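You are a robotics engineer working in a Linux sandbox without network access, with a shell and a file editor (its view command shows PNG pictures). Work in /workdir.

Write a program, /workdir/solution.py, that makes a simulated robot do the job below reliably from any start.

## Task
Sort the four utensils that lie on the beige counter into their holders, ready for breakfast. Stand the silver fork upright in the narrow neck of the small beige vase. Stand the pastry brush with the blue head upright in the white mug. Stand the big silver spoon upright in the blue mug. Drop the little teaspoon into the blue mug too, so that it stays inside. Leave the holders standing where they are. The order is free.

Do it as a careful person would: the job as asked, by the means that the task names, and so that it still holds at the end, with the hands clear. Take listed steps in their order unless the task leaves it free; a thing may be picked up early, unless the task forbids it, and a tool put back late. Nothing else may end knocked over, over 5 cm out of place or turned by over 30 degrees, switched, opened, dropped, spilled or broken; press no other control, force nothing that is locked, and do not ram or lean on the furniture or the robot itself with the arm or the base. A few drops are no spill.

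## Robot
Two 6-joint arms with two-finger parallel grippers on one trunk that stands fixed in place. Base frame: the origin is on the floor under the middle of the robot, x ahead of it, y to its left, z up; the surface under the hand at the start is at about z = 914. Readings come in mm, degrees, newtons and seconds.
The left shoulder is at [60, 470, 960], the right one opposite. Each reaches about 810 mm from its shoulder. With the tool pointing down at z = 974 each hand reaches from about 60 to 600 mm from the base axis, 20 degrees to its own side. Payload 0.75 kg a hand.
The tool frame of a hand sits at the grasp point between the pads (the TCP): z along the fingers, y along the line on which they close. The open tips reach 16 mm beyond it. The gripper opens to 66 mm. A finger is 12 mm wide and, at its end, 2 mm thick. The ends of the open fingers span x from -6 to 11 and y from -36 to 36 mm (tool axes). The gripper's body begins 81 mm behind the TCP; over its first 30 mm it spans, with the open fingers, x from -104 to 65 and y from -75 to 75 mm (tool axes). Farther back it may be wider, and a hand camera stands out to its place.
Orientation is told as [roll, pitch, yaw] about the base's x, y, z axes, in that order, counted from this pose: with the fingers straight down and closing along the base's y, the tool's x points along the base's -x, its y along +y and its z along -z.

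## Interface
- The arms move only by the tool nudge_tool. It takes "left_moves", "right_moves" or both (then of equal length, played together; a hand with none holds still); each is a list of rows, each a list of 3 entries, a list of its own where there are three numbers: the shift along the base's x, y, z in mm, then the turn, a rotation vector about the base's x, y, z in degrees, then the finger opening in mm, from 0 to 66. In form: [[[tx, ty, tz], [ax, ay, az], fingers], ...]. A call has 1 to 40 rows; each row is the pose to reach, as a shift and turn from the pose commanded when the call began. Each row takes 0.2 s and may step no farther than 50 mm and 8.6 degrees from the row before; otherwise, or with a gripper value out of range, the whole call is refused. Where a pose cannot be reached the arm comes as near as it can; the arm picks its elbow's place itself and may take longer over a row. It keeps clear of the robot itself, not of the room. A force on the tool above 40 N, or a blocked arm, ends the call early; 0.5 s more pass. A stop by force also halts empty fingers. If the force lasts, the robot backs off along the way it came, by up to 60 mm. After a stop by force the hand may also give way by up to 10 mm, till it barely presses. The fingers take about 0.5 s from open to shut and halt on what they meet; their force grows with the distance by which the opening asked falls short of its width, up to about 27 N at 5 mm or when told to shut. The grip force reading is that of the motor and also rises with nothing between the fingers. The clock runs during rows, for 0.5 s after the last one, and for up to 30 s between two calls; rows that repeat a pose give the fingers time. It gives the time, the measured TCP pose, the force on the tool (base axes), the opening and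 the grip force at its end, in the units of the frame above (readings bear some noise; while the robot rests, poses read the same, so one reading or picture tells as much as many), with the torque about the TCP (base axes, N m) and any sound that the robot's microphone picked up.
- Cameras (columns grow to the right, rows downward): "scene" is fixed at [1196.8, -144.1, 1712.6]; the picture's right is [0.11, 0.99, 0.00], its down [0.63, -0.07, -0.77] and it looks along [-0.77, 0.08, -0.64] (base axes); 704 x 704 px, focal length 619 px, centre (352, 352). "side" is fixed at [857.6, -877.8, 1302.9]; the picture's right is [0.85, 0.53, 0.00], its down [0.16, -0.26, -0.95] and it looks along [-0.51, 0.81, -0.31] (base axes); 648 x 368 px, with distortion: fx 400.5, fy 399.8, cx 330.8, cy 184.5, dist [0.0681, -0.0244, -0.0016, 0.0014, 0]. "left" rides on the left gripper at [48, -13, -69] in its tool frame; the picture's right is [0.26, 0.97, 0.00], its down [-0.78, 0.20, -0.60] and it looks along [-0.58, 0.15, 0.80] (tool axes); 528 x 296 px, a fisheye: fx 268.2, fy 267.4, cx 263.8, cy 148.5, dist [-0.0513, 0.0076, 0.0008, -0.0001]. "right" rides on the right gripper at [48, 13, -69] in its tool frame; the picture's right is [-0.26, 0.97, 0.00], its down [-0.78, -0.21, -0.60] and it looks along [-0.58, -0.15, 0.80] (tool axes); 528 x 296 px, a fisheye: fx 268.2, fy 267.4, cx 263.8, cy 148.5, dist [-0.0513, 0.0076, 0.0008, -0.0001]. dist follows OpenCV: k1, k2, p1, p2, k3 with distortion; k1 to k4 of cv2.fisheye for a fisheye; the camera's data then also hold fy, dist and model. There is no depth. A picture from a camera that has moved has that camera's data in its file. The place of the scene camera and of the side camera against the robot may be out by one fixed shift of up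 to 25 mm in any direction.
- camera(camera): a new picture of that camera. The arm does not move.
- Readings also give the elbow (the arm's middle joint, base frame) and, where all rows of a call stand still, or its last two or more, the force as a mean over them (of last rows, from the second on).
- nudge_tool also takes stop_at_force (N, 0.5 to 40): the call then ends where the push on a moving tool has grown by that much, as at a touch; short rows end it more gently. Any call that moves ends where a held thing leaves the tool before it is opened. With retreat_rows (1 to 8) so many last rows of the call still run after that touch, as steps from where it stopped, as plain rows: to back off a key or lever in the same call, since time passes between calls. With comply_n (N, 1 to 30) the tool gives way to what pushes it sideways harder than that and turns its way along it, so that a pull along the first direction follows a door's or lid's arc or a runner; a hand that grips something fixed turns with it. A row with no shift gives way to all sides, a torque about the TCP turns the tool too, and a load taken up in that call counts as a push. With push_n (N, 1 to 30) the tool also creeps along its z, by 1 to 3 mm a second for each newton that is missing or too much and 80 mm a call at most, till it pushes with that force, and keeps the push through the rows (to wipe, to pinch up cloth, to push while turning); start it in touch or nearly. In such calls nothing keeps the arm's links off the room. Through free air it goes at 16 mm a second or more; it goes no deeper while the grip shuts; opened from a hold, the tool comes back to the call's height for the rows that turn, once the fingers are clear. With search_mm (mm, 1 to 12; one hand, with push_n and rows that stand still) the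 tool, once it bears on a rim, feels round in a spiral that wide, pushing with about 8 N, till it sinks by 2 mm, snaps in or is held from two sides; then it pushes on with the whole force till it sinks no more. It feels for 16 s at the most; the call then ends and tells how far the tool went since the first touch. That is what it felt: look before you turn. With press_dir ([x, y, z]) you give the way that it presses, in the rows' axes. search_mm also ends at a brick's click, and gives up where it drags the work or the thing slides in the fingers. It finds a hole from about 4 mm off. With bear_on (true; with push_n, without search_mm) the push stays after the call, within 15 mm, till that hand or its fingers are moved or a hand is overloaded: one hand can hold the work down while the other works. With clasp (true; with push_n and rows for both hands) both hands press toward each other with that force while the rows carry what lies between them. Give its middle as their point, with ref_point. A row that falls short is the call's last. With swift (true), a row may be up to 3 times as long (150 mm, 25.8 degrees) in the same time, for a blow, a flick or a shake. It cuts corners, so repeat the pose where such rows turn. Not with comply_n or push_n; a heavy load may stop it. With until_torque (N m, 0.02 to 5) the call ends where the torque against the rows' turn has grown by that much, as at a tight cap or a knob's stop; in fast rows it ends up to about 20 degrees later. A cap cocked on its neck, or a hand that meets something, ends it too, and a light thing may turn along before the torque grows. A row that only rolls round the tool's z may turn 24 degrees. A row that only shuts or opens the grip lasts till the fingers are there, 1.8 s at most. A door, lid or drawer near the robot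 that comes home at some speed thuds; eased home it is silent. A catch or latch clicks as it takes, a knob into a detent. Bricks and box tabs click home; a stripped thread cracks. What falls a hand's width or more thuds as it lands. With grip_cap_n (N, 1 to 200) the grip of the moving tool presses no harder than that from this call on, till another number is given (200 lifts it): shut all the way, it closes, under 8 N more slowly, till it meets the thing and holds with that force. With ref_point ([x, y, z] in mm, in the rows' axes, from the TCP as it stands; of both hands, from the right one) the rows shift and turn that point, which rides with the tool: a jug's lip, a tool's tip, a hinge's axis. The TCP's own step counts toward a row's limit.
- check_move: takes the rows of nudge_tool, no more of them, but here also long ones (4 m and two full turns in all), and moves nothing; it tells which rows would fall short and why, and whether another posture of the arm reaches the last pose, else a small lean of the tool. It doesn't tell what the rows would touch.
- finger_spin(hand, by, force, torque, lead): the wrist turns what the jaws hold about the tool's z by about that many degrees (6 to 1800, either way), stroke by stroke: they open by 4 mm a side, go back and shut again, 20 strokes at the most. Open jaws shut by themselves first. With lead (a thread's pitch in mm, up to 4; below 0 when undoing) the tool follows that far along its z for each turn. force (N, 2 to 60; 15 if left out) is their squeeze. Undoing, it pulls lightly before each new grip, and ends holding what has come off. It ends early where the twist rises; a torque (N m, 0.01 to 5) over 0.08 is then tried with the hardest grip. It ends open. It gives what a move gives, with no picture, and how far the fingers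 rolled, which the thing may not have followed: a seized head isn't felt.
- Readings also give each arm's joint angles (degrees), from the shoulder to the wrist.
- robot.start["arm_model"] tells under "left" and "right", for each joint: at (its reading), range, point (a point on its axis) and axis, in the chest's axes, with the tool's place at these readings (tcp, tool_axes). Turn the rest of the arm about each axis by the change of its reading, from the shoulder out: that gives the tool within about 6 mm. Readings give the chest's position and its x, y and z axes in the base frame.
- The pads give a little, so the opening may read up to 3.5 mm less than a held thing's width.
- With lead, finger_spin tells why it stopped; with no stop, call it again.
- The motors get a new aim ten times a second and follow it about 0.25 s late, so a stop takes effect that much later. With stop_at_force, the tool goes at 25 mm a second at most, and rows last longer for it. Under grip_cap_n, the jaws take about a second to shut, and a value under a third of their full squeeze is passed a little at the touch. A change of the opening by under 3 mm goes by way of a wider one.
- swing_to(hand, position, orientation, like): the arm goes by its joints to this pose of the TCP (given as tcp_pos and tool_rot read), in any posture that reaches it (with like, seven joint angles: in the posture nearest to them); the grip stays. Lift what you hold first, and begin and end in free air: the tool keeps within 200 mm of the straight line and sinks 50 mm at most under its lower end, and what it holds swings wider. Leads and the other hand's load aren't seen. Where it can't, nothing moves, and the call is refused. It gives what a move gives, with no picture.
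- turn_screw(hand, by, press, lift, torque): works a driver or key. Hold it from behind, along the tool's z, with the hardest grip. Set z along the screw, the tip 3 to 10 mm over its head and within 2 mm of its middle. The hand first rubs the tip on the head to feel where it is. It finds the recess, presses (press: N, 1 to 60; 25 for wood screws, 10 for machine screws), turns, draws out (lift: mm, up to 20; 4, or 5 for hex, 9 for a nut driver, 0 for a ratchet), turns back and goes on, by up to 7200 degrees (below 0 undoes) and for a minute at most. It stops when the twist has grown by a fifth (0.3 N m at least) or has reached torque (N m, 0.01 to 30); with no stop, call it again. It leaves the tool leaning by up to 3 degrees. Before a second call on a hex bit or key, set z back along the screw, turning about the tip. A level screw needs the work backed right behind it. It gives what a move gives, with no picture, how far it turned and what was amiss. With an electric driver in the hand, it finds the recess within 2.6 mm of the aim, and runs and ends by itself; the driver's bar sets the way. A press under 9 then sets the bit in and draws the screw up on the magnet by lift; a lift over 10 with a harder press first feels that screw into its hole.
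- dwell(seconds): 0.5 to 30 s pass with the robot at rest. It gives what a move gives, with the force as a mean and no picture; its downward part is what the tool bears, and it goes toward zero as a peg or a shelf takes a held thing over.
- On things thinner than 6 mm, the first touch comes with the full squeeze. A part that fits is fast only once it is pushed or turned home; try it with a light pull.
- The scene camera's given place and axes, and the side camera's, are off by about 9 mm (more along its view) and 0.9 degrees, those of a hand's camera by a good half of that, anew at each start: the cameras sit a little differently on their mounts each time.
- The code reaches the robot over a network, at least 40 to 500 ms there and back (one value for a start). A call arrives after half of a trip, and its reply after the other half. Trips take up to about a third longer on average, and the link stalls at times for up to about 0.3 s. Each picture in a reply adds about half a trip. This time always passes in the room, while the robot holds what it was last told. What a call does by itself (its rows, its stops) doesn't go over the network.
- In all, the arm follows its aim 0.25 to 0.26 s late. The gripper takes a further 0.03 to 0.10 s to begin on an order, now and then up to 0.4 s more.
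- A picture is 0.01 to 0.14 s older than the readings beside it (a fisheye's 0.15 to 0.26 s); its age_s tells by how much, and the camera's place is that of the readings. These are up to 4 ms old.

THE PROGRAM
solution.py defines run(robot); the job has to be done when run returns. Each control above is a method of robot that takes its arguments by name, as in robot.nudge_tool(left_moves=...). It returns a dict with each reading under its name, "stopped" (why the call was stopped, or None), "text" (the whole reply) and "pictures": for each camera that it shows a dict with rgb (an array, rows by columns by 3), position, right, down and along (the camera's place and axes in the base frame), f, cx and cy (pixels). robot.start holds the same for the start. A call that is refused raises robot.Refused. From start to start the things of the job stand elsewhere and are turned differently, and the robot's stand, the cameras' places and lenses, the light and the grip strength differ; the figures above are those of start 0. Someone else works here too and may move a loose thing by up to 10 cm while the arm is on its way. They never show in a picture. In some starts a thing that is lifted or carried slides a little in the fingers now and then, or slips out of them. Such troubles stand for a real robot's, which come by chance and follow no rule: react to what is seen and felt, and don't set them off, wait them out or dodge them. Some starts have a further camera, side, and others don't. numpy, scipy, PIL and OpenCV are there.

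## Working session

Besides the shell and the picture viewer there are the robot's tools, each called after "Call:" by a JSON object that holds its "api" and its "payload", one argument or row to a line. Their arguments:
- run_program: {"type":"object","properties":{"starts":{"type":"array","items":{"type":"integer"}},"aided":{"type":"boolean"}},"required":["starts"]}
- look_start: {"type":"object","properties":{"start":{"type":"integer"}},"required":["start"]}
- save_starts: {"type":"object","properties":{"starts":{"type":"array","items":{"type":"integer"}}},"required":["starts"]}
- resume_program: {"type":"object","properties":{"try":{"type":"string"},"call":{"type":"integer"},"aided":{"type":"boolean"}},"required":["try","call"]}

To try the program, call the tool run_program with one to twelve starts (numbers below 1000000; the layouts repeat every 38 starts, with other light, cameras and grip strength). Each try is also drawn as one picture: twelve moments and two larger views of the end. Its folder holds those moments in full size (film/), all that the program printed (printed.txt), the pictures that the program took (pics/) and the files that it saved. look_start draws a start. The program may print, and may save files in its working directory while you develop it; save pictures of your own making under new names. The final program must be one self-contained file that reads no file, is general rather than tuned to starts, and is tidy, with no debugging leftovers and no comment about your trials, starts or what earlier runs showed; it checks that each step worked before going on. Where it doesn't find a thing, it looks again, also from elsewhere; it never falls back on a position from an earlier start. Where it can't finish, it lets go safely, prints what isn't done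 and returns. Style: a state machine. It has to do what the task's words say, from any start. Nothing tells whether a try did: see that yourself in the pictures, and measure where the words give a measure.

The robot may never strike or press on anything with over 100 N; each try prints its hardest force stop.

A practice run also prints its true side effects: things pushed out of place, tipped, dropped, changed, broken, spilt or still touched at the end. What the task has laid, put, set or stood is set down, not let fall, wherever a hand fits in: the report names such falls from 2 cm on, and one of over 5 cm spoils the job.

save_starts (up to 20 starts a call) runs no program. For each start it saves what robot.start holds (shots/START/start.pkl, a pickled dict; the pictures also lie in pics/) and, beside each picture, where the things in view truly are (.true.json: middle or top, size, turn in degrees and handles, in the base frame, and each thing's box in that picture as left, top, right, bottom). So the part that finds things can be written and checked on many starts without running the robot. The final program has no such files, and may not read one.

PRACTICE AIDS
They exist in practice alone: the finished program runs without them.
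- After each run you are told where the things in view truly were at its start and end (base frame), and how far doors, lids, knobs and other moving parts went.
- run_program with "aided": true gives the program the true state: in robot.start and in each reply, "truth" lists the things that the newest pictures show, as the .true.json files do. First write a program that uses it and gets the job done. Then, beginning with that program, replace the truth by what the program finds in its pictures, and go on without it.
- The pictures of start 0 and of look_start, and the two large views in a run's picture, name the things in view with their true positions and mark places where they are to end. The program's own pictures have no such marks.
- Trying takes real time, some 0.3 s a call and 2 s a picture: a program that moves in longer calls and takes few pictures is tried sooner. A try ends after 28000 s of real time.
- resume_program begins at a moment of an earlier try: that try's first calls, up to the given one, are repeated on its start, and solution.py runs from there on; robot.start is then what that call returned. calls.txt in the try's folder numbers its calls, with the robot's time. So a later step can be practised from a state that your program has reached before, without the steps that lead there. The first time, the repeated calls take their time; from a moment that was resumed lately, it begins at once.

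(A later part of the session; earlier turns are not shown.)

```bash
cd /workdir && cat src/e_*.py src/f_*.py
```

```text
# ------------------------------------------------------------------ planning

LOWEST = np.array([-100.0, -60.0, 26.0, -166.0, 17.0, -166.0])
HIGHEST = np.array([100.0, 66.0, 150.0, 166.0, 118.0, 166.0])
HOME = np.array([0.0, -19.0, 91.0, 0.0, 108.0, 0.0])
WIDE, AJAR = 66.0, 46.0
NEVER = 1e6
CHANCES = np.random.default_rng(0)


@dataclass
class Table:
    """What is known of the things on the counter."""
    edge: float = 0.0
    holders: dict = field(default_factory=dict)
    handles: dict = field(default_factory=dict)
    lying: dict = field(default_factory=dict)
    standing: dict = field(default_factory=dict)

    def solids(self, but=None):
        return [place + np.r_[HOLDERS[name].body, HOLDERS[name].rim[0]]
                for name, place in self.holders.items() if name != but]

    def has_room(self, name, place):
        """Whether a holder could stand there, beside the others."""
        return all(norm(place - self.holders[other]) > HOLDERS[name].radius + HOLDERS[other].radius - 8
                   for other in self.holders if other != name)

    def obstacles(self, but=None, robot=()):
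        posts = [(0.0, 0.0, 40.0, 2000.0)] + [(*place[:2], radius, COUNTER + top) for name, place in self.holders.items()
                                              for radius, top in HOLDERS[name].posts]
        balls = [placed(Pose(self.holders[name], about(2, yaw)), HANDLE) for name, yaw in self.handles.items()]
        balls += [placed(pose, UTENSILS[name].balls) for name, pose in {**self.lying, **self.standing}.items() if name != but]
        return Obstacles(np.array(posts), np.concatenate(balls + list(robot) + [[[0.0, 0.0, 0.0, 0.0]]]))


@dataclass
class Obstacles:
    posts: np.ndarray
    balls: np.ndarray

    def gap_to_balls(self, balls):
        apart = cdist(balls.reshape(-1, 4)[:, :3], self.balls[:, :3]) - self.balls[:, 3]
        return (apart.min(-1).reshape(balls.shape[:-1]) - balls[..., 3]).min(-1)

    def gap(self, balls):
        """The least distance from a set of balls (or a stack of sets) to an obstacle."""
        aside = norm(balls[..., None, :2] - self.posts[:, :2]) - self.posts[:, 2]
        over = balls[..., 2:3] - self.posts[:, 3]
        apart = np.hypot(np.maximum(aside, 0), np.maximum(over, 0)) + np.minimum(np.maximum(aside, over), 0)
        return np.minimum((apart.min(-1) - balls[..., 3]).min(-1), self.gap_to_balls(balls))


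def headroom(balls):
    return (balls[..., 2] - balls[..., 3]).min(-1) - COUNTER


def lack(amount, wanted, least):
    """A cost that is 0 down to the wanted amount, 1 at the least and forbidding below it."""
    return np.where(amount < least, NEVER, np.clip((wanted - amount) / (wanted - least), 0, None) ** 2)


def strain(q):
    """The cost of postures near the joints' limits, the full stretch or the wrist's singularity."""
    return lack(np.minimum(q - LOWEST, HIGHEST - q).min(-1), 16.0, 0.0)


def posture_cost(hand, pose, on_tool, obstacles, wanted=25.0, least=6.0):
    """Joint angles for a stack of tool poses, and what they cost in strain and closeness."""
    q = inverse(hand, pose)
    cost = strain(q)
    usable = cost < NEVER
    if usable.any():
        balls = np.concatenate([placed(pose[usable], on_tool), arm_balls(hand, q[usable])], -2)
        beyond_fingers = balls[:, 2 * len(FINGER):]
        cost[usable] += 3 * lack(obstacles.gap(balls), wanted, least) + lack(headroom(beyond_fingers), 20.0, 5.0)
    return q, cost


def slanted(tilt, roll, facing):
    """A tool's axes in a utensil's: pointing at its face, tilted toward its foot, rolled about its length."""
    return about(0, roll) @ about(1, tilt) @ about(2, facing) @ TOOL_DOWN


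def pick_poses(name, lying, options):
    """Tool poses with the fingertips on the counter astride the utensil."""
    station, tilt, roll, facing = options
    R = about(2, bearing(lying.R[:, 0])) @ slanted(tilt, roll, facing)
    spine = lying.point(np.zeros(3)) + UTENSILS[name].spine(station) @ lying.R.T
    height = 16 * -R[..., 2, 2] + 5 * abs(R[..., 2, 0]) + (AJAR / 2 + 2) * abs(R[..., 2, 1])
    return Pose(spine + R[..., 2] * ((COUNTER + height - spine[..., 2]) / R[..., 2, 2])[..., None], R)


def above(hand, pose, height):
    """The pose raised from the counter and, higher up, drawn a little toward the shoulder."""
    return pose.shifted(height * UP + 0.25 * max(0.0, height - 30) * unit((SHOULDER[hand] - pose.p) * [1, 1, 0]))


def pick_costs(hand, name, lying, options, obstacles):
    poses = pick_poses(name, lying, options)
    cost = np.max([posture_cost(hand, above(hand, poses, height), hand_balls(AJAR), obstacles, 22.0, 4.0)[1]
                   for height in (0.0, 30.0, 80.0)], axis=0)
    return poses, cost + (options[2] / 12) ** 2 + (options[1] / 50) ** 4


def stand_poses(name, place, held, stances):
    """Tool poses that stand the utensil as it is held, and how far off the floor the fingers must let it go."""
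    grip = held.inverse()
    tool = leaning(name, place, stances, 1.5) @ Pose(grip.p[..., None, :], grip.R[..., None, :, :])
    drop = np.maximum(COUNTER + HOLDERS[UTENSILS[name].holder].height + 18 - tool.p[..., 2], 0)
    return tool.shifted(drop[..., None] * UP), drop


def hover_rise(name):
    holder = HOLDERS[UTENSILS[name].holder]
    return holder.height - holder.floor + 22.0


def withdrawn(pose, distance):
    return pose.shifted(-distance * pose.R[..., 2])


def backed_off(pose, distance):
    return pose.shifted(distance * (0.2 * UP - unit(pose.R[..., 2] * [1, 1, 0.6])))


def all_stances(name):
    return np.array([(azimuth, *stance) for azimuth in range(0, 360, 10) for stance in UTENSILS[name].stances], float).T


def stand_costs(hand, name, table, held, stances):
    """What each stance costs, for one way of holding the utensil or for a stack of them."""
    place, obstacles = table.holders[UTENSILS[name].holder], table.obstacles(name)
    poses, drop = stand_poses(name, place, held, stances)
    flat = Pose(poses.p.reshape(-1, 3), poses.R.reshape(-1, 3, 3))
    stages = (flat, flat.shifted(hover_rise(name) / 2 * UP), flat.shifted(hover_rise(name) * UP), backed_off(flat, 50.0))
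    cost = np.max([posture_cost(hand, stage, hand_balls(AJAR), obstacles, 22.0, 5.0)[1] for stage in stages], axis=0)
    own = np.concatenate([placed(leaning(name, place, stances).shifted(rise * UP), UTENSILS[name].balls) for rise in (0, 30, 60)], 1)
    crowding = np.clip(1 - obstacles.gap_to_balls(own) / 14, 0, None) ** 2
    return cost.reshape(drop.shape) + stances[3] + 2 * crowding + lack(-drop, 0.0, -40.0 if name == "teaspoon" else -17.0)


def least_stand_costs(hand, name, table, held):
    return stand_costs(hand, name, table, held, all_stances(name)).min(-1)


def neck_grips(name):
    """Ways to take a utensil in the air by its neck, as poses of the utensil in the tool's axes."""
    tilt, roll, facing = choices((0, 10, 20, 30, 40), (0, 180), (0, 180))
    shape = UTENSILS[name]
    return Pose(np.tile(shape.spine(shape.neck), (len(tilt), 1)), slanted(tilt, roll, facing)).inverse()


@dataclass
class Pick:
    cost: float
    hand: str
    option: np.ndarray


def plan_pick(name, lying, table, detours=True, whim=0.0):
    """The best way to pick: so that the hand can stand the utensil, else hand it over, else lay it elsewhere.

    With some whim, it is one of the nearly best ways.
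    """
    neck, obstacles = UTENSILS[name].neck, table.obstacles(name)
    routes = [((neck - 6, neck), lambda hand, held: least_stand_costs(hand, name, table, held))]
    if detours:
        routes += [((neck - 62, neck - 52), lambda hand, held: 4 + least_stand_costs(OTHER[hand], name, table, neck_grips(name)).min()),
                   (np.linspace(20, neck, 6), lambda hand, held: 12.0)]
    best = Pick(NEVER, "", np.zeros(4))
    for stations, onward in routes:
        options = choices(stations, np.arange(-40, 46, 10), (-20, -10, 0, 10, 20), (0, 180))
        for hand in HANDS:
            poses, cost = pick_costs(hand, name, lying, options, obstacles)
            cost += (neck - options[0]) / 100 + CHANCES.uniform(0, whim, len(cost))
            few = np.argsort(cost)[:min(80, (cost < best.cost).sum())]
            if len(few):
                total = cost[few] + onward(hand, poses[few].inverse() @ lying)
                if total.min() < best.cost:
                    best = Pick(total.min(), hand, options[:, few[total.argmin()]])
        if best.cost < 4:
            break
    return best


def plan_set_down(hand, name, held, table, count):
    """A tool pose that lays the utensil on a free spot, if possible one from which it can be stood."""
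    shape, obstacles = UTENSILS[name], table.obstacles(name)
    places = CHANCES.uniform([table.edge + 110, -550, -180], [720, 550, 180], (1500, 3))
    lying = lying_at(shape, held.R[2, 2] > 0)(places)
    tool = lying @ held.inverse()
    tool = tool.shifted(np.maximum(-headroom(placed(tool, hand_balls(AJAR))), 1.0)[:, None] * UP)
    cost = lack(obstacles.gap(placed(lying, shape.balls)), 70.0, 20.0) + np.max(
        [posture_cost(hand, above(hand, tool, height), hand_balls(AJAR), obstacles)[1] for height in (0.0, 80.0)], axis=0)
    few = [k for k in np.argsort(cost)[:count] if cost[k] < NEVER]
    if not few:
        return None
    return tool[min(few, key=lambda k: cost[k] + min(50.0, plan_pick(name, lying[k], table, False).cost))]


def plan_handover(giver, name, held, table, now):
    """Where the giver presents the utensil, and how the other hand is to hold it."""
    taker, obstacles, count = OTHER[giver], table.obstacles(name), 40000
    grips = neck_grips(name)
    onward = least_stand_costs(taker, name, table, grips)
    which = CHANCES.integers(len(onward), size=count)
    giving = Pose(CHANCES.uniform([table.edge + 90, -200, 1080], [620, 200, 1250], (count, 3)),
                  Rotation.random(count, random_state=CHANCES).as_matrix())
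    taking = giving @ held @ grips[which].inverse()
    cost = onward[which] + strain(inverse(giver, giving)) + strain(inverse(taker, taking))
    cost += (giving.p[:, 2] - 1080) / 300 + lack(giving.p[:, 0] - table.edge, 200.0, 60.0)
    cost += abs(inverse(giver, giving) - now).sum(1) / 600
    few = np.argsort(cost)[:400]
    giving, taking, cost = giving[few], taking[few], cost[few]
    carried = np.concatenate([hand_balls(AJAR), placed(held, UTENSILS[name].balls)])
    for back in (0.0, 70.0):
        cost += posture_cost(giver, withdrawn(giving, back), carried, obstacles, 70.0, 35.0)[1]
        cost += posture_cost(taker, withdrawn(taking, back), hand_balls(AJAR), obstacles, 70.0, 35.0)[1]
    one, other = placed(giving, hand_balls(AJAR))[:, :, None], placed(taking, hand_balls(AJAR))[:, None]
    gaps = norm(one[..., :3] - other[..., :3]) - one[..., 3] - other[..., 3]
    cost += 2 * lack(gaps.min((1, 2)), 35.0, 12.0) + 2 * lack(gaps[:, 2 * len(FINGER):, 2 * len(FINGER):].min((1, 2)), 130.0, 50.0)
    best = cost.argmin()
    return (giving[best], grips[which[few[best]]]) if cost[best] < NEVER else None


def plan_look(hand, camera_on_tool, targets, obstacles, dislike):
    """Joint angles from which the hand's camera sees the targets; dislike(direction, distance) rates viewpoints."""
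    count, middle = 3000, targets.mean(0)
    azimuth, elevation, distance, roll = CHANCES.uniform([-180, 12, 200, -25], [180, 85, 520, 25], (count, 4)).T
    outward = cosd(elevation)[:, None] * heading(azimuth) + sind(elevation)[:, None] * UP
    axes = frame(-outward, heading(azimuth + 90)) @ about(2, roll + 180 * (np.arange(count) % 2))
    camera = Pose(middle + distance[:, None] * outward, axes)
    tool = camera @ camera_on_tool.inverse()
    cost = dislike(outward, distance) + strain(inverse(hand, tool))
    few = np.argsort(cost)[:300]
    q, closeness = posture_cost(hand, tool[few], hand_balls(WIDE), obstacles, 80.0, 40.0)
    cost = cost[few] + closeness + lack(headroom(placed(tool[few], hand_balls(WIDE))), 90.0, 50.0)
    for target in targets:
        line = target + unit(camera.p[few] - target)[:, None] * np.linspace(50, distance[few], 20).T[..., None]
        cost += 1.5 * (obstacles.gap(np.concatenate([line, np.zeros_like(line[..., :1])], -1)) < 3)
    return q[cost.argmin()] if cost.min() < NEVER else None


def plan_path(hand, start, goal, on_tool, obstacles, edge):
    """Joint angles to pass through on a clear way, preferably with the hand beyond x = edge; None if there is none."""
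    ends = np.array([start, goal])
    tools = forward(hand, ends)
    inward = unit((SHOULDER[hand] - tools.p) * [1, 1, 0])
    nodes = [ends] + [inverse(hand, tools.shifted(up * UP + back * inward))
                      for up in (0, 50, 110, 180) for back in (0, 60, 150) if up or back]
    share = CHANCES.uniform(0, 1, (40, 1))
    nodes = np.concatenate(nodes + [start + share * (goal - start) + CHANCES.normal([0, -15, 0, 0, 0, 0], [12, 15, 20, 20, 20, 20], (40, 6))])
    nodes = nodes[(strain(nodes) < NEVER) | (np.arange(len(nodes)) < 2)]

    def gaps(q):
        balls = robot_balls(hand, q, on_tool)
        return np.minimum(obstacles.gap(balls), headroom(balls))

    def trouble(a, b):
        q = np.linspace(a, b, 8 + int(abs(b - a) @ [0.5, 0.5, 0.4, 0.15, 0.2, 0.1]))
        places, gap = forward(hand, q).p, gaps(q)
        allowed = (at_ends - 2 + 0.3 * cdist(places, tools.p)).min(1)
        if (gap < np.minimum(allowed - 12, 10)).any():
            return NEVER
        return 25 * np.maximum(np.minimum(allowed, 45) - gap, 0).max() + 2 * np.maximum(edge - places[:, 0], 0).max()

    at_ends, tried = gaps(ends), set()
    lengths = 25 + norm((nodes[:, None] - nodes) * [3, 3, 2, 1, 1, 0.7])
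    while True:
        total, before = dijkstra(lengths, indices=0, return_predecessors=True)
        if total[1] >= NEVER:
            return None
        way = [1]
        while way[0]:
            way.insert(0, before[way[0]])
        untried = [leg for leg in zip(way, way[1:]) if leg not in tried]
        if not untried:
            return nodes[way[1:]]
        for a, b in untried:
            lengths[a, b] = lengths[b, a] = lengths[a, b] + trouble(nodes[a], nodes[b])
            tried |= {(a, b), (b, a)}


# -------------------------------------------------------------------- motion

# Each joint sags by its load and sticks by its friction: (per metre of lever, fixed), in degrees.
SAG = np.array([[0.0, 1.2, 0.0, 4.0, 2.5, 0.0], [0.0, 0.0, 0.35, 0.0, 0.0, 0.0]])
FRICTION = np.array([[0.0, 0.5, 0.0, 1.8, 0.0, 0.0], [0.15, 0.47, 0.4, 0.1, 0.2, 0.17]])
MOST_TRIM = 1.3


class Halted(Exception):
    """A move could not be made, or ended early."""


def lag(hand, q, sense):
    """How far the soft joints rest from their command, after a move in the given sense."""
    elbow, wrist, forearm = arm_joints(hand, q)
    hand_lever = 110 * forward(hand, q).R[..., 2]
    weight = np.cross(hand_lever, -UP)
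    levers = np.zeros(q.shape)
    levers[..., 1] = ((elbow + 2 * wrist + hand_lever - 3 * SHOULDER[hand]) * heading(q[..., 0])).sum(-1)
    levers[..., 3] = (weight * forearm[..., 0]).sum(-1)
    levers[..., 4] = (weight * (forearm @ about(0, q[..., 3]))[..., 1]).sum(-1)
    levers /= 1000
    return SAG[0] * levers + SAG[1] - sense * (FRICTION[0] * abs(levers) + FRICTION[1])


def row_sizes(poses, step, angle):
    """The steps between poses, in units of the longest that is allowed."""
    turned = norm(turn_vector(poses.R[1:] @ np.swapaxes(poses.R[:-1], -1, -2)))
    return np.maximum(norm(np.diff(poses.p, axis=0)) / step, turned / angle)


class Arm:
    """One arm's command, and what is known of how its joints follow it."""

    def __init__(self, hand, reading):
        self.hand, self.opening = hand, WIDE
        self.reset(reading)

    def reset(self, reading):
        self.q = inverse(self.hand, read_pose(reading, self.hand))
        self.sense, self.trim, self.glides = np.zeros(6), np.zeros(6), 0
        self.command = forward(self.hand, self.q - lag(self.hand, self.q, 0.0))

    def rows(self, aims, step):
        """Commands that take the joints through the aims, slowly at the ends of each leg."""
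        here, rows = self.q, [inverse(self.hand, self.command)]
        for aim in aims:
            need = max(20 * row_sizes(forward(self.hand, np.linspace(here, aim, 21)), step, 7.0).max(),
                       abs(aim - here).max() / 9)
            count = int(need) + (3 if need > 1 else 1)
            speed = np.minimum(np.minimum(np.arange(count), np.arange(count)[::-1]) + 1, 3)
            q = here + (np.cumsum(speed) / speed.sum())[:, None] * (aim - here)
            self.sense = np.where(abs(aim - here) > 0.15, np.sign(aim - here), self.sense)
            rows.extend(q - lag(self.hand, q, self.sense) - self.trim)
            here = aim
        counts = row_sizes(forward(self.hand, np.array(rows)), 42.0, 7.8).astype(int) + 1
        return np.concatenate([np.linspace(a, b, count + 1)[1:] for a, b, count in zip(rows, rows[1:], counts)])

    def surprise(self):
        return self.q - inverse(self.hand, self.command) - lag(self.hand, self.q, self.sense)

    def learn_trim(self):
        self.trim = np.where(self.sense != 0, np.clip(self.surprise(), -MOST_TRIM, MOST_TRIM), self.trim)

    def learn_command(self):
        """The command is known only by reckoning; a long move in free air shows where it really is."""
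        self.glides += 1
        self.command = forward(self.hand, inverse(self.hand, self.command) + max(0.8 / self.glides, 0.15) * self.surprise())
        self.learn_trim()


class Body:
    """The robot's arms and cameras, with all poses corrected by the calibration."""

    def __init__(self, robot):
        self.robot, self.reading = robot, robot.start
        self.calibration = Calibration(robot.start)
        self.arms = {hand: Arm(hand, robot.start) for hand in HANDS}

    def joints(self, hand):
        return self.arms[hand].q + self.calibration.offsets(hand)

    def tool(self, hand):
        return forward(hand, self.joints(hand))

    def width(self, hand):
        return self.reading[f"{hand}_grip_width"]

    def holds(self, hand):
        return self.arms[hand].opening == 0 and self.width(hand) > 0.8

    def balls(self, hand):
        return robot_balls(hand, self.joints(hand), hand_balls(self.width(hand)))

    def view(self, camera, picture):
        view = View(camera, picture)
        view.robot = np.concatenate([self.balls(hand) for hand in HANDS if hand != camera])
        if camera in HANDS:
            view.joints = inverse(camera, view.stated @ self.calibration.mount[camera].inverse())
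        view.pose = self.calibration.camera_pose(view)
        return view

    def look(self, *cameras):
        return [self.view(camera, self.robot.camera(camera=camera)["pictures"][camera]) for camera in cameras]

    def learn(self, views):
        """Improve the calibration by these views, and bring their poses up to date."""
        for view in views:
            if view.name in HANDS:
                self.calibration.learn(view)
        for view in views:
            view.pose = self.calibration.camera_pose(view)

    def play(self, rows):
        """Send each arm through its rows of commanded joint angles, and let it come to rest."""
        arms = [self.arms[hand] for hand in rows]
        count, done = max(map(len, rows.values())) + 2, 0
        poses = {hand: forward(hand, q[np.minimum(np.arange(count), len(q) - 1)]) for hand, q in rows.items()}
        while done < count:
            turns = {arm.hand: turn_vector(poses[arm.hand].R[done:done + 40] @ arm.command.R.T) for arm in arms}
            length = min(int(np.argmax(np.r_[norm(turned) > 165, True])) for turned in turns.values())
            moves = {f"{arm.hand}_moves": [[(p - arm.command.p).tolist(), turned.tolist(), arm.opening] for p, turned
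                                           in zip(poses[arm.hand].p[done:], turns[arm.hand][:length])] for arm in arms}
            try:
                self.reading = self.robot.nudge_tool(**moves)
            except self.robot.Refused as refusal:
                raise Halted(f"refused: {refusal}")
            done += length
            for hand, arm in self.arms.items():
                arm.q = inverse(hand, read_pose(self.reading, hand))
                arm.command = poses[hand][done - 1] if hand in rows else arm.command
            if self.reading["stopped"] or any(norm(forward(arm.hand, arm.q).p - arm.command.p) > 80 for arm in arms):
                for arm in arms:
                    arm.reset(self.reading)
                raise Halted(self.reading["stopped"] or "the arm fell short")

    def glide(self, ways):
        """Move through free air, each hand by way of its list of joint angles."""
        far = [hand for hand, way in ways.items() if abs(way[-1] - self.joints(hand)).max() > 20]
        for hand in far:
            self.arms[hand].trim = np.zeros(6)
        self.play({hand: self.arms[hand].rows(way - self.calibration.offsets(hand), 34.0) for hand, way in ways.items()})
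        for hand in far:
            self.arms[hand].learn_command()

    def nudge(self, hand, pose):
        """A short, slow move that may end in touch with something."""
        q = inverse(hand, pose)
        if (np.maximum(LOWEST - q, q - HIGHEST) > 9).any() or norm(forward(hand, q).p - pose.p) > 1:
            raise Halted("a pose is out of reach")
        self.play({hand: self.arms[hand].rows([q - self.calibration.offsets(hand)], 12.0)})

    def reach(self, hand, pose, tolerance, tries):
        """A short move in free air, repeated till the tool is within the tolerance (a degree counts as a mm)."""
        for _ in range(tries):
            tool = self.tool(hand)
            if norm(tool.p - pose.p) + norm(turn_vector(tool.R @ pose.R.T)) < tolerance:
                break
            self.nudge(hand, pose)
            self.arms[hand].learn_trim()

    def grip(self, hand, *openings):
        """Stop pressing on anything, then set the fingers to one opening after the other."""
        arm = self.arms[hand]
        arm.sense = np.zeros(6)
        rest = arm.rows([arm.q], 12.0)
        self.play({hand: rest})
        for arm.opening in openings:
            self.play({hand: rest[[-1, -1]]})
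```

```bash
cd /workdir && cat src/g_*.py
```

```text
# ------------------------------------------------------------------- the job

SURVEY = np.array([[46, 30, 38, -59, 96, -147], [25, 28, 37, 45, 66, 78], [38, 11, 62, 10, 47, 131],
                   [-1, 9, 56, 41, 87, 94], [9, -14, 107, 60, 59, 117]], float)
MIRROR = np.array([-1, 1, 1, -1, 1, -1])
CLEAR_HOLDER, CLEAR_LYING, CLEAR_HELD, CLEAR_STANDING = 0.32, 0.44, 0.25, 0.3
FAMILIAR = 0.72  # a thing that is where it was expected need only be this part as clear
MOST_VISITS, MOST_SEARCHES, MOST_REVIEWS = 9, 3, 3


class Job:
    """A state machine: each state is a method that returns the next state."""

    def __init__(self, robot):
        self.body, self.table = Body(robot), Table()
        self.name = self.hand = self.held = self.option = None
        self.visits, self.searches = Counter(), Counter()
        self.stances, self.unseen, self.handled, self.abandoned = {}, set(), set(), set()

    def run(self):
        state = self.survey
        while state:
            self.visits[state.__name__, self.name] += 1
            if self.visits[state.__name__, self.name] > MOST_VISITS and state not in (self.choose, self.finish):
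                state = self.give_up
            try:
                state = state()
            except Halted as reason:
                print(f"Interrupted in {state.__name__}: {reason}")
                state = self.recover

    # ---- moving

    def obstacles(self, hand):
        other = [self.body.balls(OTHER[hand])]
        if self.held is not None and hand != self.hand:
            other.append(placed(self.body.tool(self.hand) @ self.held, UTENSILS[self.name].balls))
        return self.table.obstacles(robot=other)

    def travel(self, hand, goal):
        on_tool, edge = hand_balls(max(self.body.width(hand), self.body.arms[hand].opening)), 0.0
        if self.held is not None and hand == self.hand:
            on_tool, edge = np.concatenate([on_tool, placed(self.held, UTENSILS[self.name].balls)]), self.table.edge + 80
        for _ in range(3):
            way = plan_path(hand, self.body.joints(hand), goal, on_tool, self.obstacles(hand), edge)
            if way is not None:
                return self.body.glide({hand: way})
        raise Halted("no clear way")

    def go_home(self, hand):
        if abs(self.body.joints(hand) - HOME).max() > 8:
            self.travel(hand, HOME)

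    def look_at(self, hand, targets, dislike):
        """Bring a free hand's camera to where it sees the targets; False if there is no such place."""
        self.body.arms[hand].opening = WIDE
        camera = self.body.calibration.camera_on_tool(hand)
        goal = plan_look(hand, camera, targets, self.obstacles(hand), dislike)
        if goal is not None:
            self.travel(hand, goal)
        return goal is not None

    # ---- seeing

    def around(self, place, reach, step):
        return Chart(step, (max(place[0] - reach, self.table.edge), place[1] - reach), place[:2] + reach)

    def whole_counter(self, step):
        return Chart(step, (self.table.edge, -750.0), (930.0, 750.0))

    def place(self, name):
        """Where the utensil's holder stands."""
        return self.table.holders[UTENSILS[name].holder]

    def note_holder(self, name, place, views):
        """Record where a holder stands; True if that is news."""
        table, before = self.table, self.table.holders.get(name)
        table.holders[name] = place
        for utensil in table.standing:
            if UTENSILS[utensil].holder == name and before is not None:
                table.standing[utensil] = table.standing[utensil].shifted(place - before)
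        moved = before is None or norm(place - before) > 12
        if moved and HOLDERS[name] is MUG:
            table.handles[name] = find_handle(views, place, table.solids())
        return moved

    def track_holders(self, views):
        """Bring the holders' places up to date; gives the names of those seen and of those that moved."""
        seen, moved = set(), set()
        for name, place in list(self.table.holders.items()):
            solids, least = self.table.solids(name), FAMILIAR * CLEAR_HOLDER
            found = fit_holder(name, views, place[:2], solids)
            if found.quality < CLEAR_HOLDER and found.seen > 0.4:
                elsewhere = find_holder(name, views, self.around(place, 170, 2.0), solids)
                if elsewhere.quality > CLEAR_HOLDER and self.table.has_room(name, elsewhere.pose.p):
                    found = elsewhere
            if found.quality > least and found.seen > 0.4:
                seen.add(name)
                if self.note_holder(name, found.pose.p, views):
                    moved.add(name)
        return seen, moved

    def find_missing(self, views):
        table = self.table
        for name in HOLDERS:
            if name not in table.holders:
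                found = find_holder(name, views, self.whole_counter(2.0), table.solids())
                if found.quality > CLEAR_HOLDER and table.has_room(name, found.pose.p):
                    self.note_holder(name, found.pose.p, views)
        names = [name for name in UTENSILS if name not in table.lying and (name not in table.standing or name in self.unseen)]
        if names:
            found = find_lying(names, views, self.whole_counter(3.0), table.solids(), table.lying, self.sides(*names))
            for name in names:
                if found[name].quality > CLEAR_LYING:
                    table.lying[name] = found[name].pose
                    table.standing.pop(name, None)
                    self.unseen.discard(name)

    def sides(self, *names):
        """Whether these utensils can lie face down."""
        return (False, True) if self.handled & set(names) else (False,)

    def see_lying(self, views):
        """Measure the utensil where it was last seen; False if it isn't there."""
        lying = self.table.lying[self.name]
        found = fit_lying(self.name, views, place_of(self.name, lying), self.table.solids(), lying.R[2, 2] < 0)
        if found.quality > FAMILIAR * CLEAR_LYING:
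            self.table.lying[self.name] = found.pose
        return found.quality

    def see_held(self, views):
        """Measure how the utensil sits in the fingers now."""
        name = self.name
        found = fit_held(name, views, self.body.tool(self.hand), self.held, self.place(name), self.table.solids(UTENSILS[name].holder))
        if found.quality > CLEAR_HELD:
            self.held = found.pose
        return found.quality > CLEAR_HELD

    def see_standing(self, name, views):
        found = fit_standing(name, views, self.place(name), self.table.solids(UTENSILS[name].holder), self.stances[name])
        if found.quality > CLEAR_STANDING and found.seen > 0.4:
            self.table.standing[name] = found.pose
            self.unseen.discard(name)
        else:
            self.unseen.add(name)

    # ---- states

    def survey(self):
        """Look at the counter from several postures, which also calibrates arms and cameras."""
        body = self.body
        views = [body.view(camera, body.robot.start["pictures"][camera]) for camera in ("scene", *HANDS)]
        self.table.edge = counter_edge(views[0])
        body.calibration.set_reference(views.pop(0))
        for right, left in zip(SURVEY, np.roll(SURVEY, 2, 0) * MIRROR):
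            body.glide({"right": right[None], "left": left[None]})
            views += body.look(*HANDS)
        body.glide({hand: HOME[None] for hand in HANDS})
        views += body.look("scene")
        body.learn(views)
        self.table.edge = counter_edge(views[-1])
        self.find_missing(views)
        return self.choose

    def choose(self):
        """Look for what is missing, or take the next utensil that can be picked."""
        table = self.table
        left = [name for name in UTENSILS if name not in table.standing and name not in self.abandoned]
        missing = {shape.holder for shape in UTENSILS.values()} - set(table.holders) | set(left) - set(table.lying) | self.unseen
        if any(self.searches[name] < MOST_SEARCHES for name in missing):
            self.searches.update(missing)
            return self.search
        for name in left:
            if name in table.lying and UTENSILS[name].holder in table.holders:
                pick = plan_pick(name, table.lying[name], table, whim=0.5 * max(0, self.visits["approach", name] - 1))
                if pick.cost < NEVER:
                    self.name, self.hand, self.option = name, pick.hand, pick.option
                    return self.approach
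        return self.finish

    def search(self):
        """Look from new places for whatever isn't found, on the counter and in the holders."""
        views = []
        for hand in HANDS:
            self.go_home(hand)
        views += self.body.look("scene")
        for hand, y in itertools.product(HANDS, (40.0, 330.0)):
            spot = on_counter(CHANCES.normal([520.0, y * SIDE[hand]], 50.0))
            if self.look_at(hand, spot[None], lambda outward, distance: abs(distance - 400) / 100 - 3 * outward[:, 2]):
                views += self.body.look(hand)
            if y > 100:
                self.go_home(hand)
        self.body.learn(views)
        self.track_holders(views)
        for name in list(self.unseen):
            self.see_standing(name, views)
        self.find_missing(views)
        return self.choose

    def pick_pose(self):
        return pick_poses(self.name, self.table.lying[self.name], self.option[:, None])[0]

    def approach(self):
        """Hover over the utensil and make sure that it and the holders are still where they were."""
        body, table, name, hand = self.body, self.table, self.name, self.hand
        self.go_home(OTHER[hand])
        body.arms[hand].opening = AJAR
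        self.travel(hand, inverse(hand, above(hand, self.pick_pose(), 80.0)))
        views = body.look("scene", hand)
        body.learn(views)
        _, moved = self.track_holders(views)
        before, quality = table.lying[name], self.see_lying(views)
        others = {other: pose for other, pose in table.lying.items() if other != name}
        found = find_lying([name], views, self.around(place_of(name, before), 220, 3.0), table.solids(), others, self.sides(name))[name]
        if found.quality > max(CLEAR_LYING, quality + 0.05):
            table.lying[name] = found.pose
        elif quality < FAMILIAR * CLEAR_LYING:
            del table.lying[name]
            return self.choose
        cost = pick_costs(hand, name, table.lying[name], self.option[:, None], table.obstacles(name))[1][0]
        if moved or cost >= NEVER or norm(table.lying[name].p - before.p) > 15:
            return self.choose
        return self.grasp

    def grasp(self):
        """Look once more from just above, go down astride the utensil, shut and lift."""
        body, table, name, hand = self.body, self.table, self.name, self.hand
        body.reach(hand, above(hand, self.pick_pose(), 28.0), 4.0, 2)
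        views = body.look("scene", hand)
        if self.see_lying(views) < FAMILIAR * CLEAR_LYING or self.track_holders(views[:1])[1]:
            body.reach(hand, above(hand, self.pick_pose(), 80.0), 10.0, 2)
            return self.approach
        pose = self.pick_pose()
        body.reach(hand, pose.shifted(14 * UP), 3.0, 3)
        body.nudge(hand, pose.shifted(-3 * UP))
        body.grip(hand, 0.0)
        self.handled.add(name)
        held = body.tool(hand).inverse() @ table.lying[name]
        if not body.holds(hand):
            body.grip(hand, AJAR)
            body.reach(hand, above(hand, pose, 80.0), 10.0, 2)
            return self.approach
        del table.lying[name]
        self.held = held.shifted([0.0, -held.point(UTENSILS[name].spine(self.option[0]))[1], 0.0])
        body.reach(hand, above(hand, pose, 30.0), 10.0, 1)
        body.reach(hand, above(hand, pose, 80.0), 10.0, 2)
        return self.route

    def route(self):
        """Decide how the utensil in the fingers gets to its holder."""
        name, hand = self.name, self.hand
        if not self.body.holds(hand):
            return self.recover
        stances = all_stances(name)
        cost = stand_costs(hand, name, self.table, self.held, stances)
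        if cost.min() < NEVER:
            postures = inverse(hand, stand_poses(name, self.place(name), self.held, stances)[0])
            self.stances[name] = stances[:, np.argmin(cost + abs(postures - self.body.joints(hand)).sum(1) / 1500)]
            return self.carry
        if self.held.inverse().p[0] < UTENSILS[name].neck - 40:
            return self.hand_over
        return self.set_down

    def hand_over(self):
        """Pass the utensil in the air to the other hand, which takes it by the neck."""
        body, name, giver, taker = self.body, self.name, self.hand, OTHER[self.hand]
        plan = plan_handover(giver, name, self.held, self.table, body.joints(giver))
        if plan is None:
            return self.set_down
        giving, grip = plan
        self.travel(giver, inverse(giver, giving))
        body.arms[taker].opening = AJAR

        def taking():
            return body.tool(giver) @ self.held @ grip.inverse()

        self.travel(taker, inverse(taker, withdrawn(taking(), 70.0)))
        for distance in (70.0, 30.0):
            body.reach(taker, withdrawn(taking(), distance), 4.0, 2)
            if not self.see_held(body.look("scene", taker)) or self.held.inverse().p[0] > UTENSILS[name].neck - 28:
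                body.reach(taker, withdrawn(taking(), 70.0), 10.0, 1)
                return self.set_down
        body.reach(taker, taking(), 2.5, 3)
        body.grip(taker, 0.0)
        if not body.holds(taker):
            body.grip(taker, AJAR)
            body.reach(taker, withdrawn(taking(), 70.0), 10.0, 1)
            return self.route
        self.hand, self.held = taker, body.tool(taker).inverse() @ body.tool(giver) @ self.held
        self.held = self.held.shifted([0.0, -self.held.point(UTENSILS[name].spine(UTENSILS[name].neck))[1], 0.0])
        body.grip(giver, AJAR)
        body.reach(giver, withdrawn(body.tool(giver), 70.0), 10.0, 1)
        self.go_home(giver)
        return self.route

    def set_down(self):
        """Lay the utensil on a free spot, to pick it anew."""
        body, name, hand = self.body, self.name, self.hand
        self.go_home(OTHER[hand])
        pose = plan_set_down(hand, name, self.held, self.table, 12)
        if pose is None:
            raise Halted("no free spot")
        self.travel(hand, inverse(hand, above(hand, pose, 80.0)))
        body.reach(hand, above(hand, pose, 20.0), 4.0, 2)
        body.nudge(hand, pose)
        body.grip(hand, AJAR)
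        self.table.lying[name], self.held = pose @ self.held, None
        body.reach(hand, above(hand, pose, 80.0), 10.0, 2)
        return self.choose

    def stand_pose(self, rise):
        """The tool's pose with the utensil's foot so far over the holder's floor, and a little away from the rim."""
        stance = self.stances[self.name]
        poses, drop = stand_poses(self.name, self.place(self.name), self.held, stance[:, None])
        return poses[0].shifted(max(rise - drop[0], min(rise, 0.0)) * UP - np.clip(rise / 4 - 2, 0, 6) * heading(stance[0]))

    def carry(self):
        """Bring the utensil upright over its holder."""
        name, hand = self.name, self.hand
        self.go_home(OTHER[hand])
        goals = [inverse(hand, self.stand_pose(hover_rise(name) + extra)) for extra in (45.0, 30.0, 15.0, 0.0)]
        self.travel(hand, next((goal for goal in goals if strain(goal) < NEVER), goals[-1]))
        return self.watch

    def watch(self):
        """Bring the other hand's camera to where it sees the utensil and the holder's mouth."""
        tool = self.body.tool(self.hand)
        foot = tool.point(self.held.p)

        def dislike(outward, distance):
            return (((distance - 250) / 150) ** 2 + ((abs(outward @ tool.R[:, 1]) - 0.75) / 0.3) ** 2
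                    + ((outward[:, 2] - 0.35) / 0.3) ** 2)

        self.look_at(OTHER[self.hand], np.array([foot - 50 * UP, foot, tool.p + 25 * UP]), dislike)
        return self.aim

    def sight_line_up(self):
        """Look at utensil and holder; True if both are seen."""
        views = self.body.look("scene", OTHER[self.hand])
        seen, _ = self.track_holders(views)
        return self.see_held(views) and UTENSILS[self.name].holder in seen

    def off_line(self, rise):
        """How far the tool is beside where it should be; very far if that place has become unfit."""
        cost = stand_costs(self.hand, self.name, self.table, self.held, self.stances[self.name][:, None])[0]
        return norm((self.stand_pose(rise).p - self.body.tool(self.hand).p)[:2]) if cost < NEVER else NEVER

    def aim(self):
        """Line the utensil's foot up with the holder's mouth."""
        body, top = self.body, hover_rise(self.name)
        if not body.holds(self.hand):
            return self.recover
        if not self.sight_line_up():
            return self.watch
        if self.off_line(top) > 45:
            return self.route
        body.reach(self.hand, self.stand_pose(top), 4.0, 3)
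        return self.lower

    def lower(self):
        """Go down into the holder, and check on the way that the foot is inside."""
        body, hand, top = self.body, self.hand, hover_rise(self.name)
        for rise, tolerance, check in ((top - 15, 3.0, True), (top - 17, 3.0, False), (top - 45, 4.0, False), (28.0, 3.0, True), (8.0, 2.0, False)):
            body.reach(hand, self.stand_pose(rise), tolerance, 3)
            if check:
                self.sight_line_up()
                if self.off_line(rise) > 16:
                    body.reach(hand, body.tool(hand).shifted((top - rise) * UP), 10.0, 2)
                    return self.aim
        body.nudge(hand, self.stand_pose(-3.0))
        return self.release

    def release(self):
        """Let the utensil settle between barely parted fingers, then open them and back off."""
        body, name, hand = self.body, self.name, self.hand
        self.table.standing[name], self.held = body.tool(hand) @ self.held, None
        self.unseen.add(name)
        body.grip(hand, body.width(hand) + 6.0, AJAR)
        body.reach(hand, backed_off(body.tool(hand), 50.0), 10.0, 2)
        return self.verify

    def verify(self):
        """See that the utensil stands in its holder."""
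        views = self.body.look("scene", *HANDS)
        self.track_holders(views)
        self.see_standing(self.name, views)
        return self.choose

    def recover(self):
        """After a stop or a slip: get clear, and go on with the utensil if it is still in the fingers."""
        body = self.body
        if self.held is not None and not body.holds(self.hand):
            self.held = None
        for hand in HANDS:
            if self.held is None or hand != self.hand:
                body.grip(hand, AJAR)
            if headroom(body.balls(hand)[:len(hand_balls(0))]) < 60:
                body.reach(hand, above(hand, body.tool(hand), 60.0), 15.0, 1)
        return self.choose if self.held is None else self.route

    def give_up(self):
        self.abandoned.add(self.name)
        self.held = None
        return self.choose

    def finish(self):
        for hand in HANDS:
            self.go_home(hand)
        for name in UTENSILS:
            if name not in self.table.standing or name in self.unseen:
                print(f"Not done: the {name} is not seen in the {UTENSILS[name].holder}.")


def run(robot):
    Job(robot).run()
```

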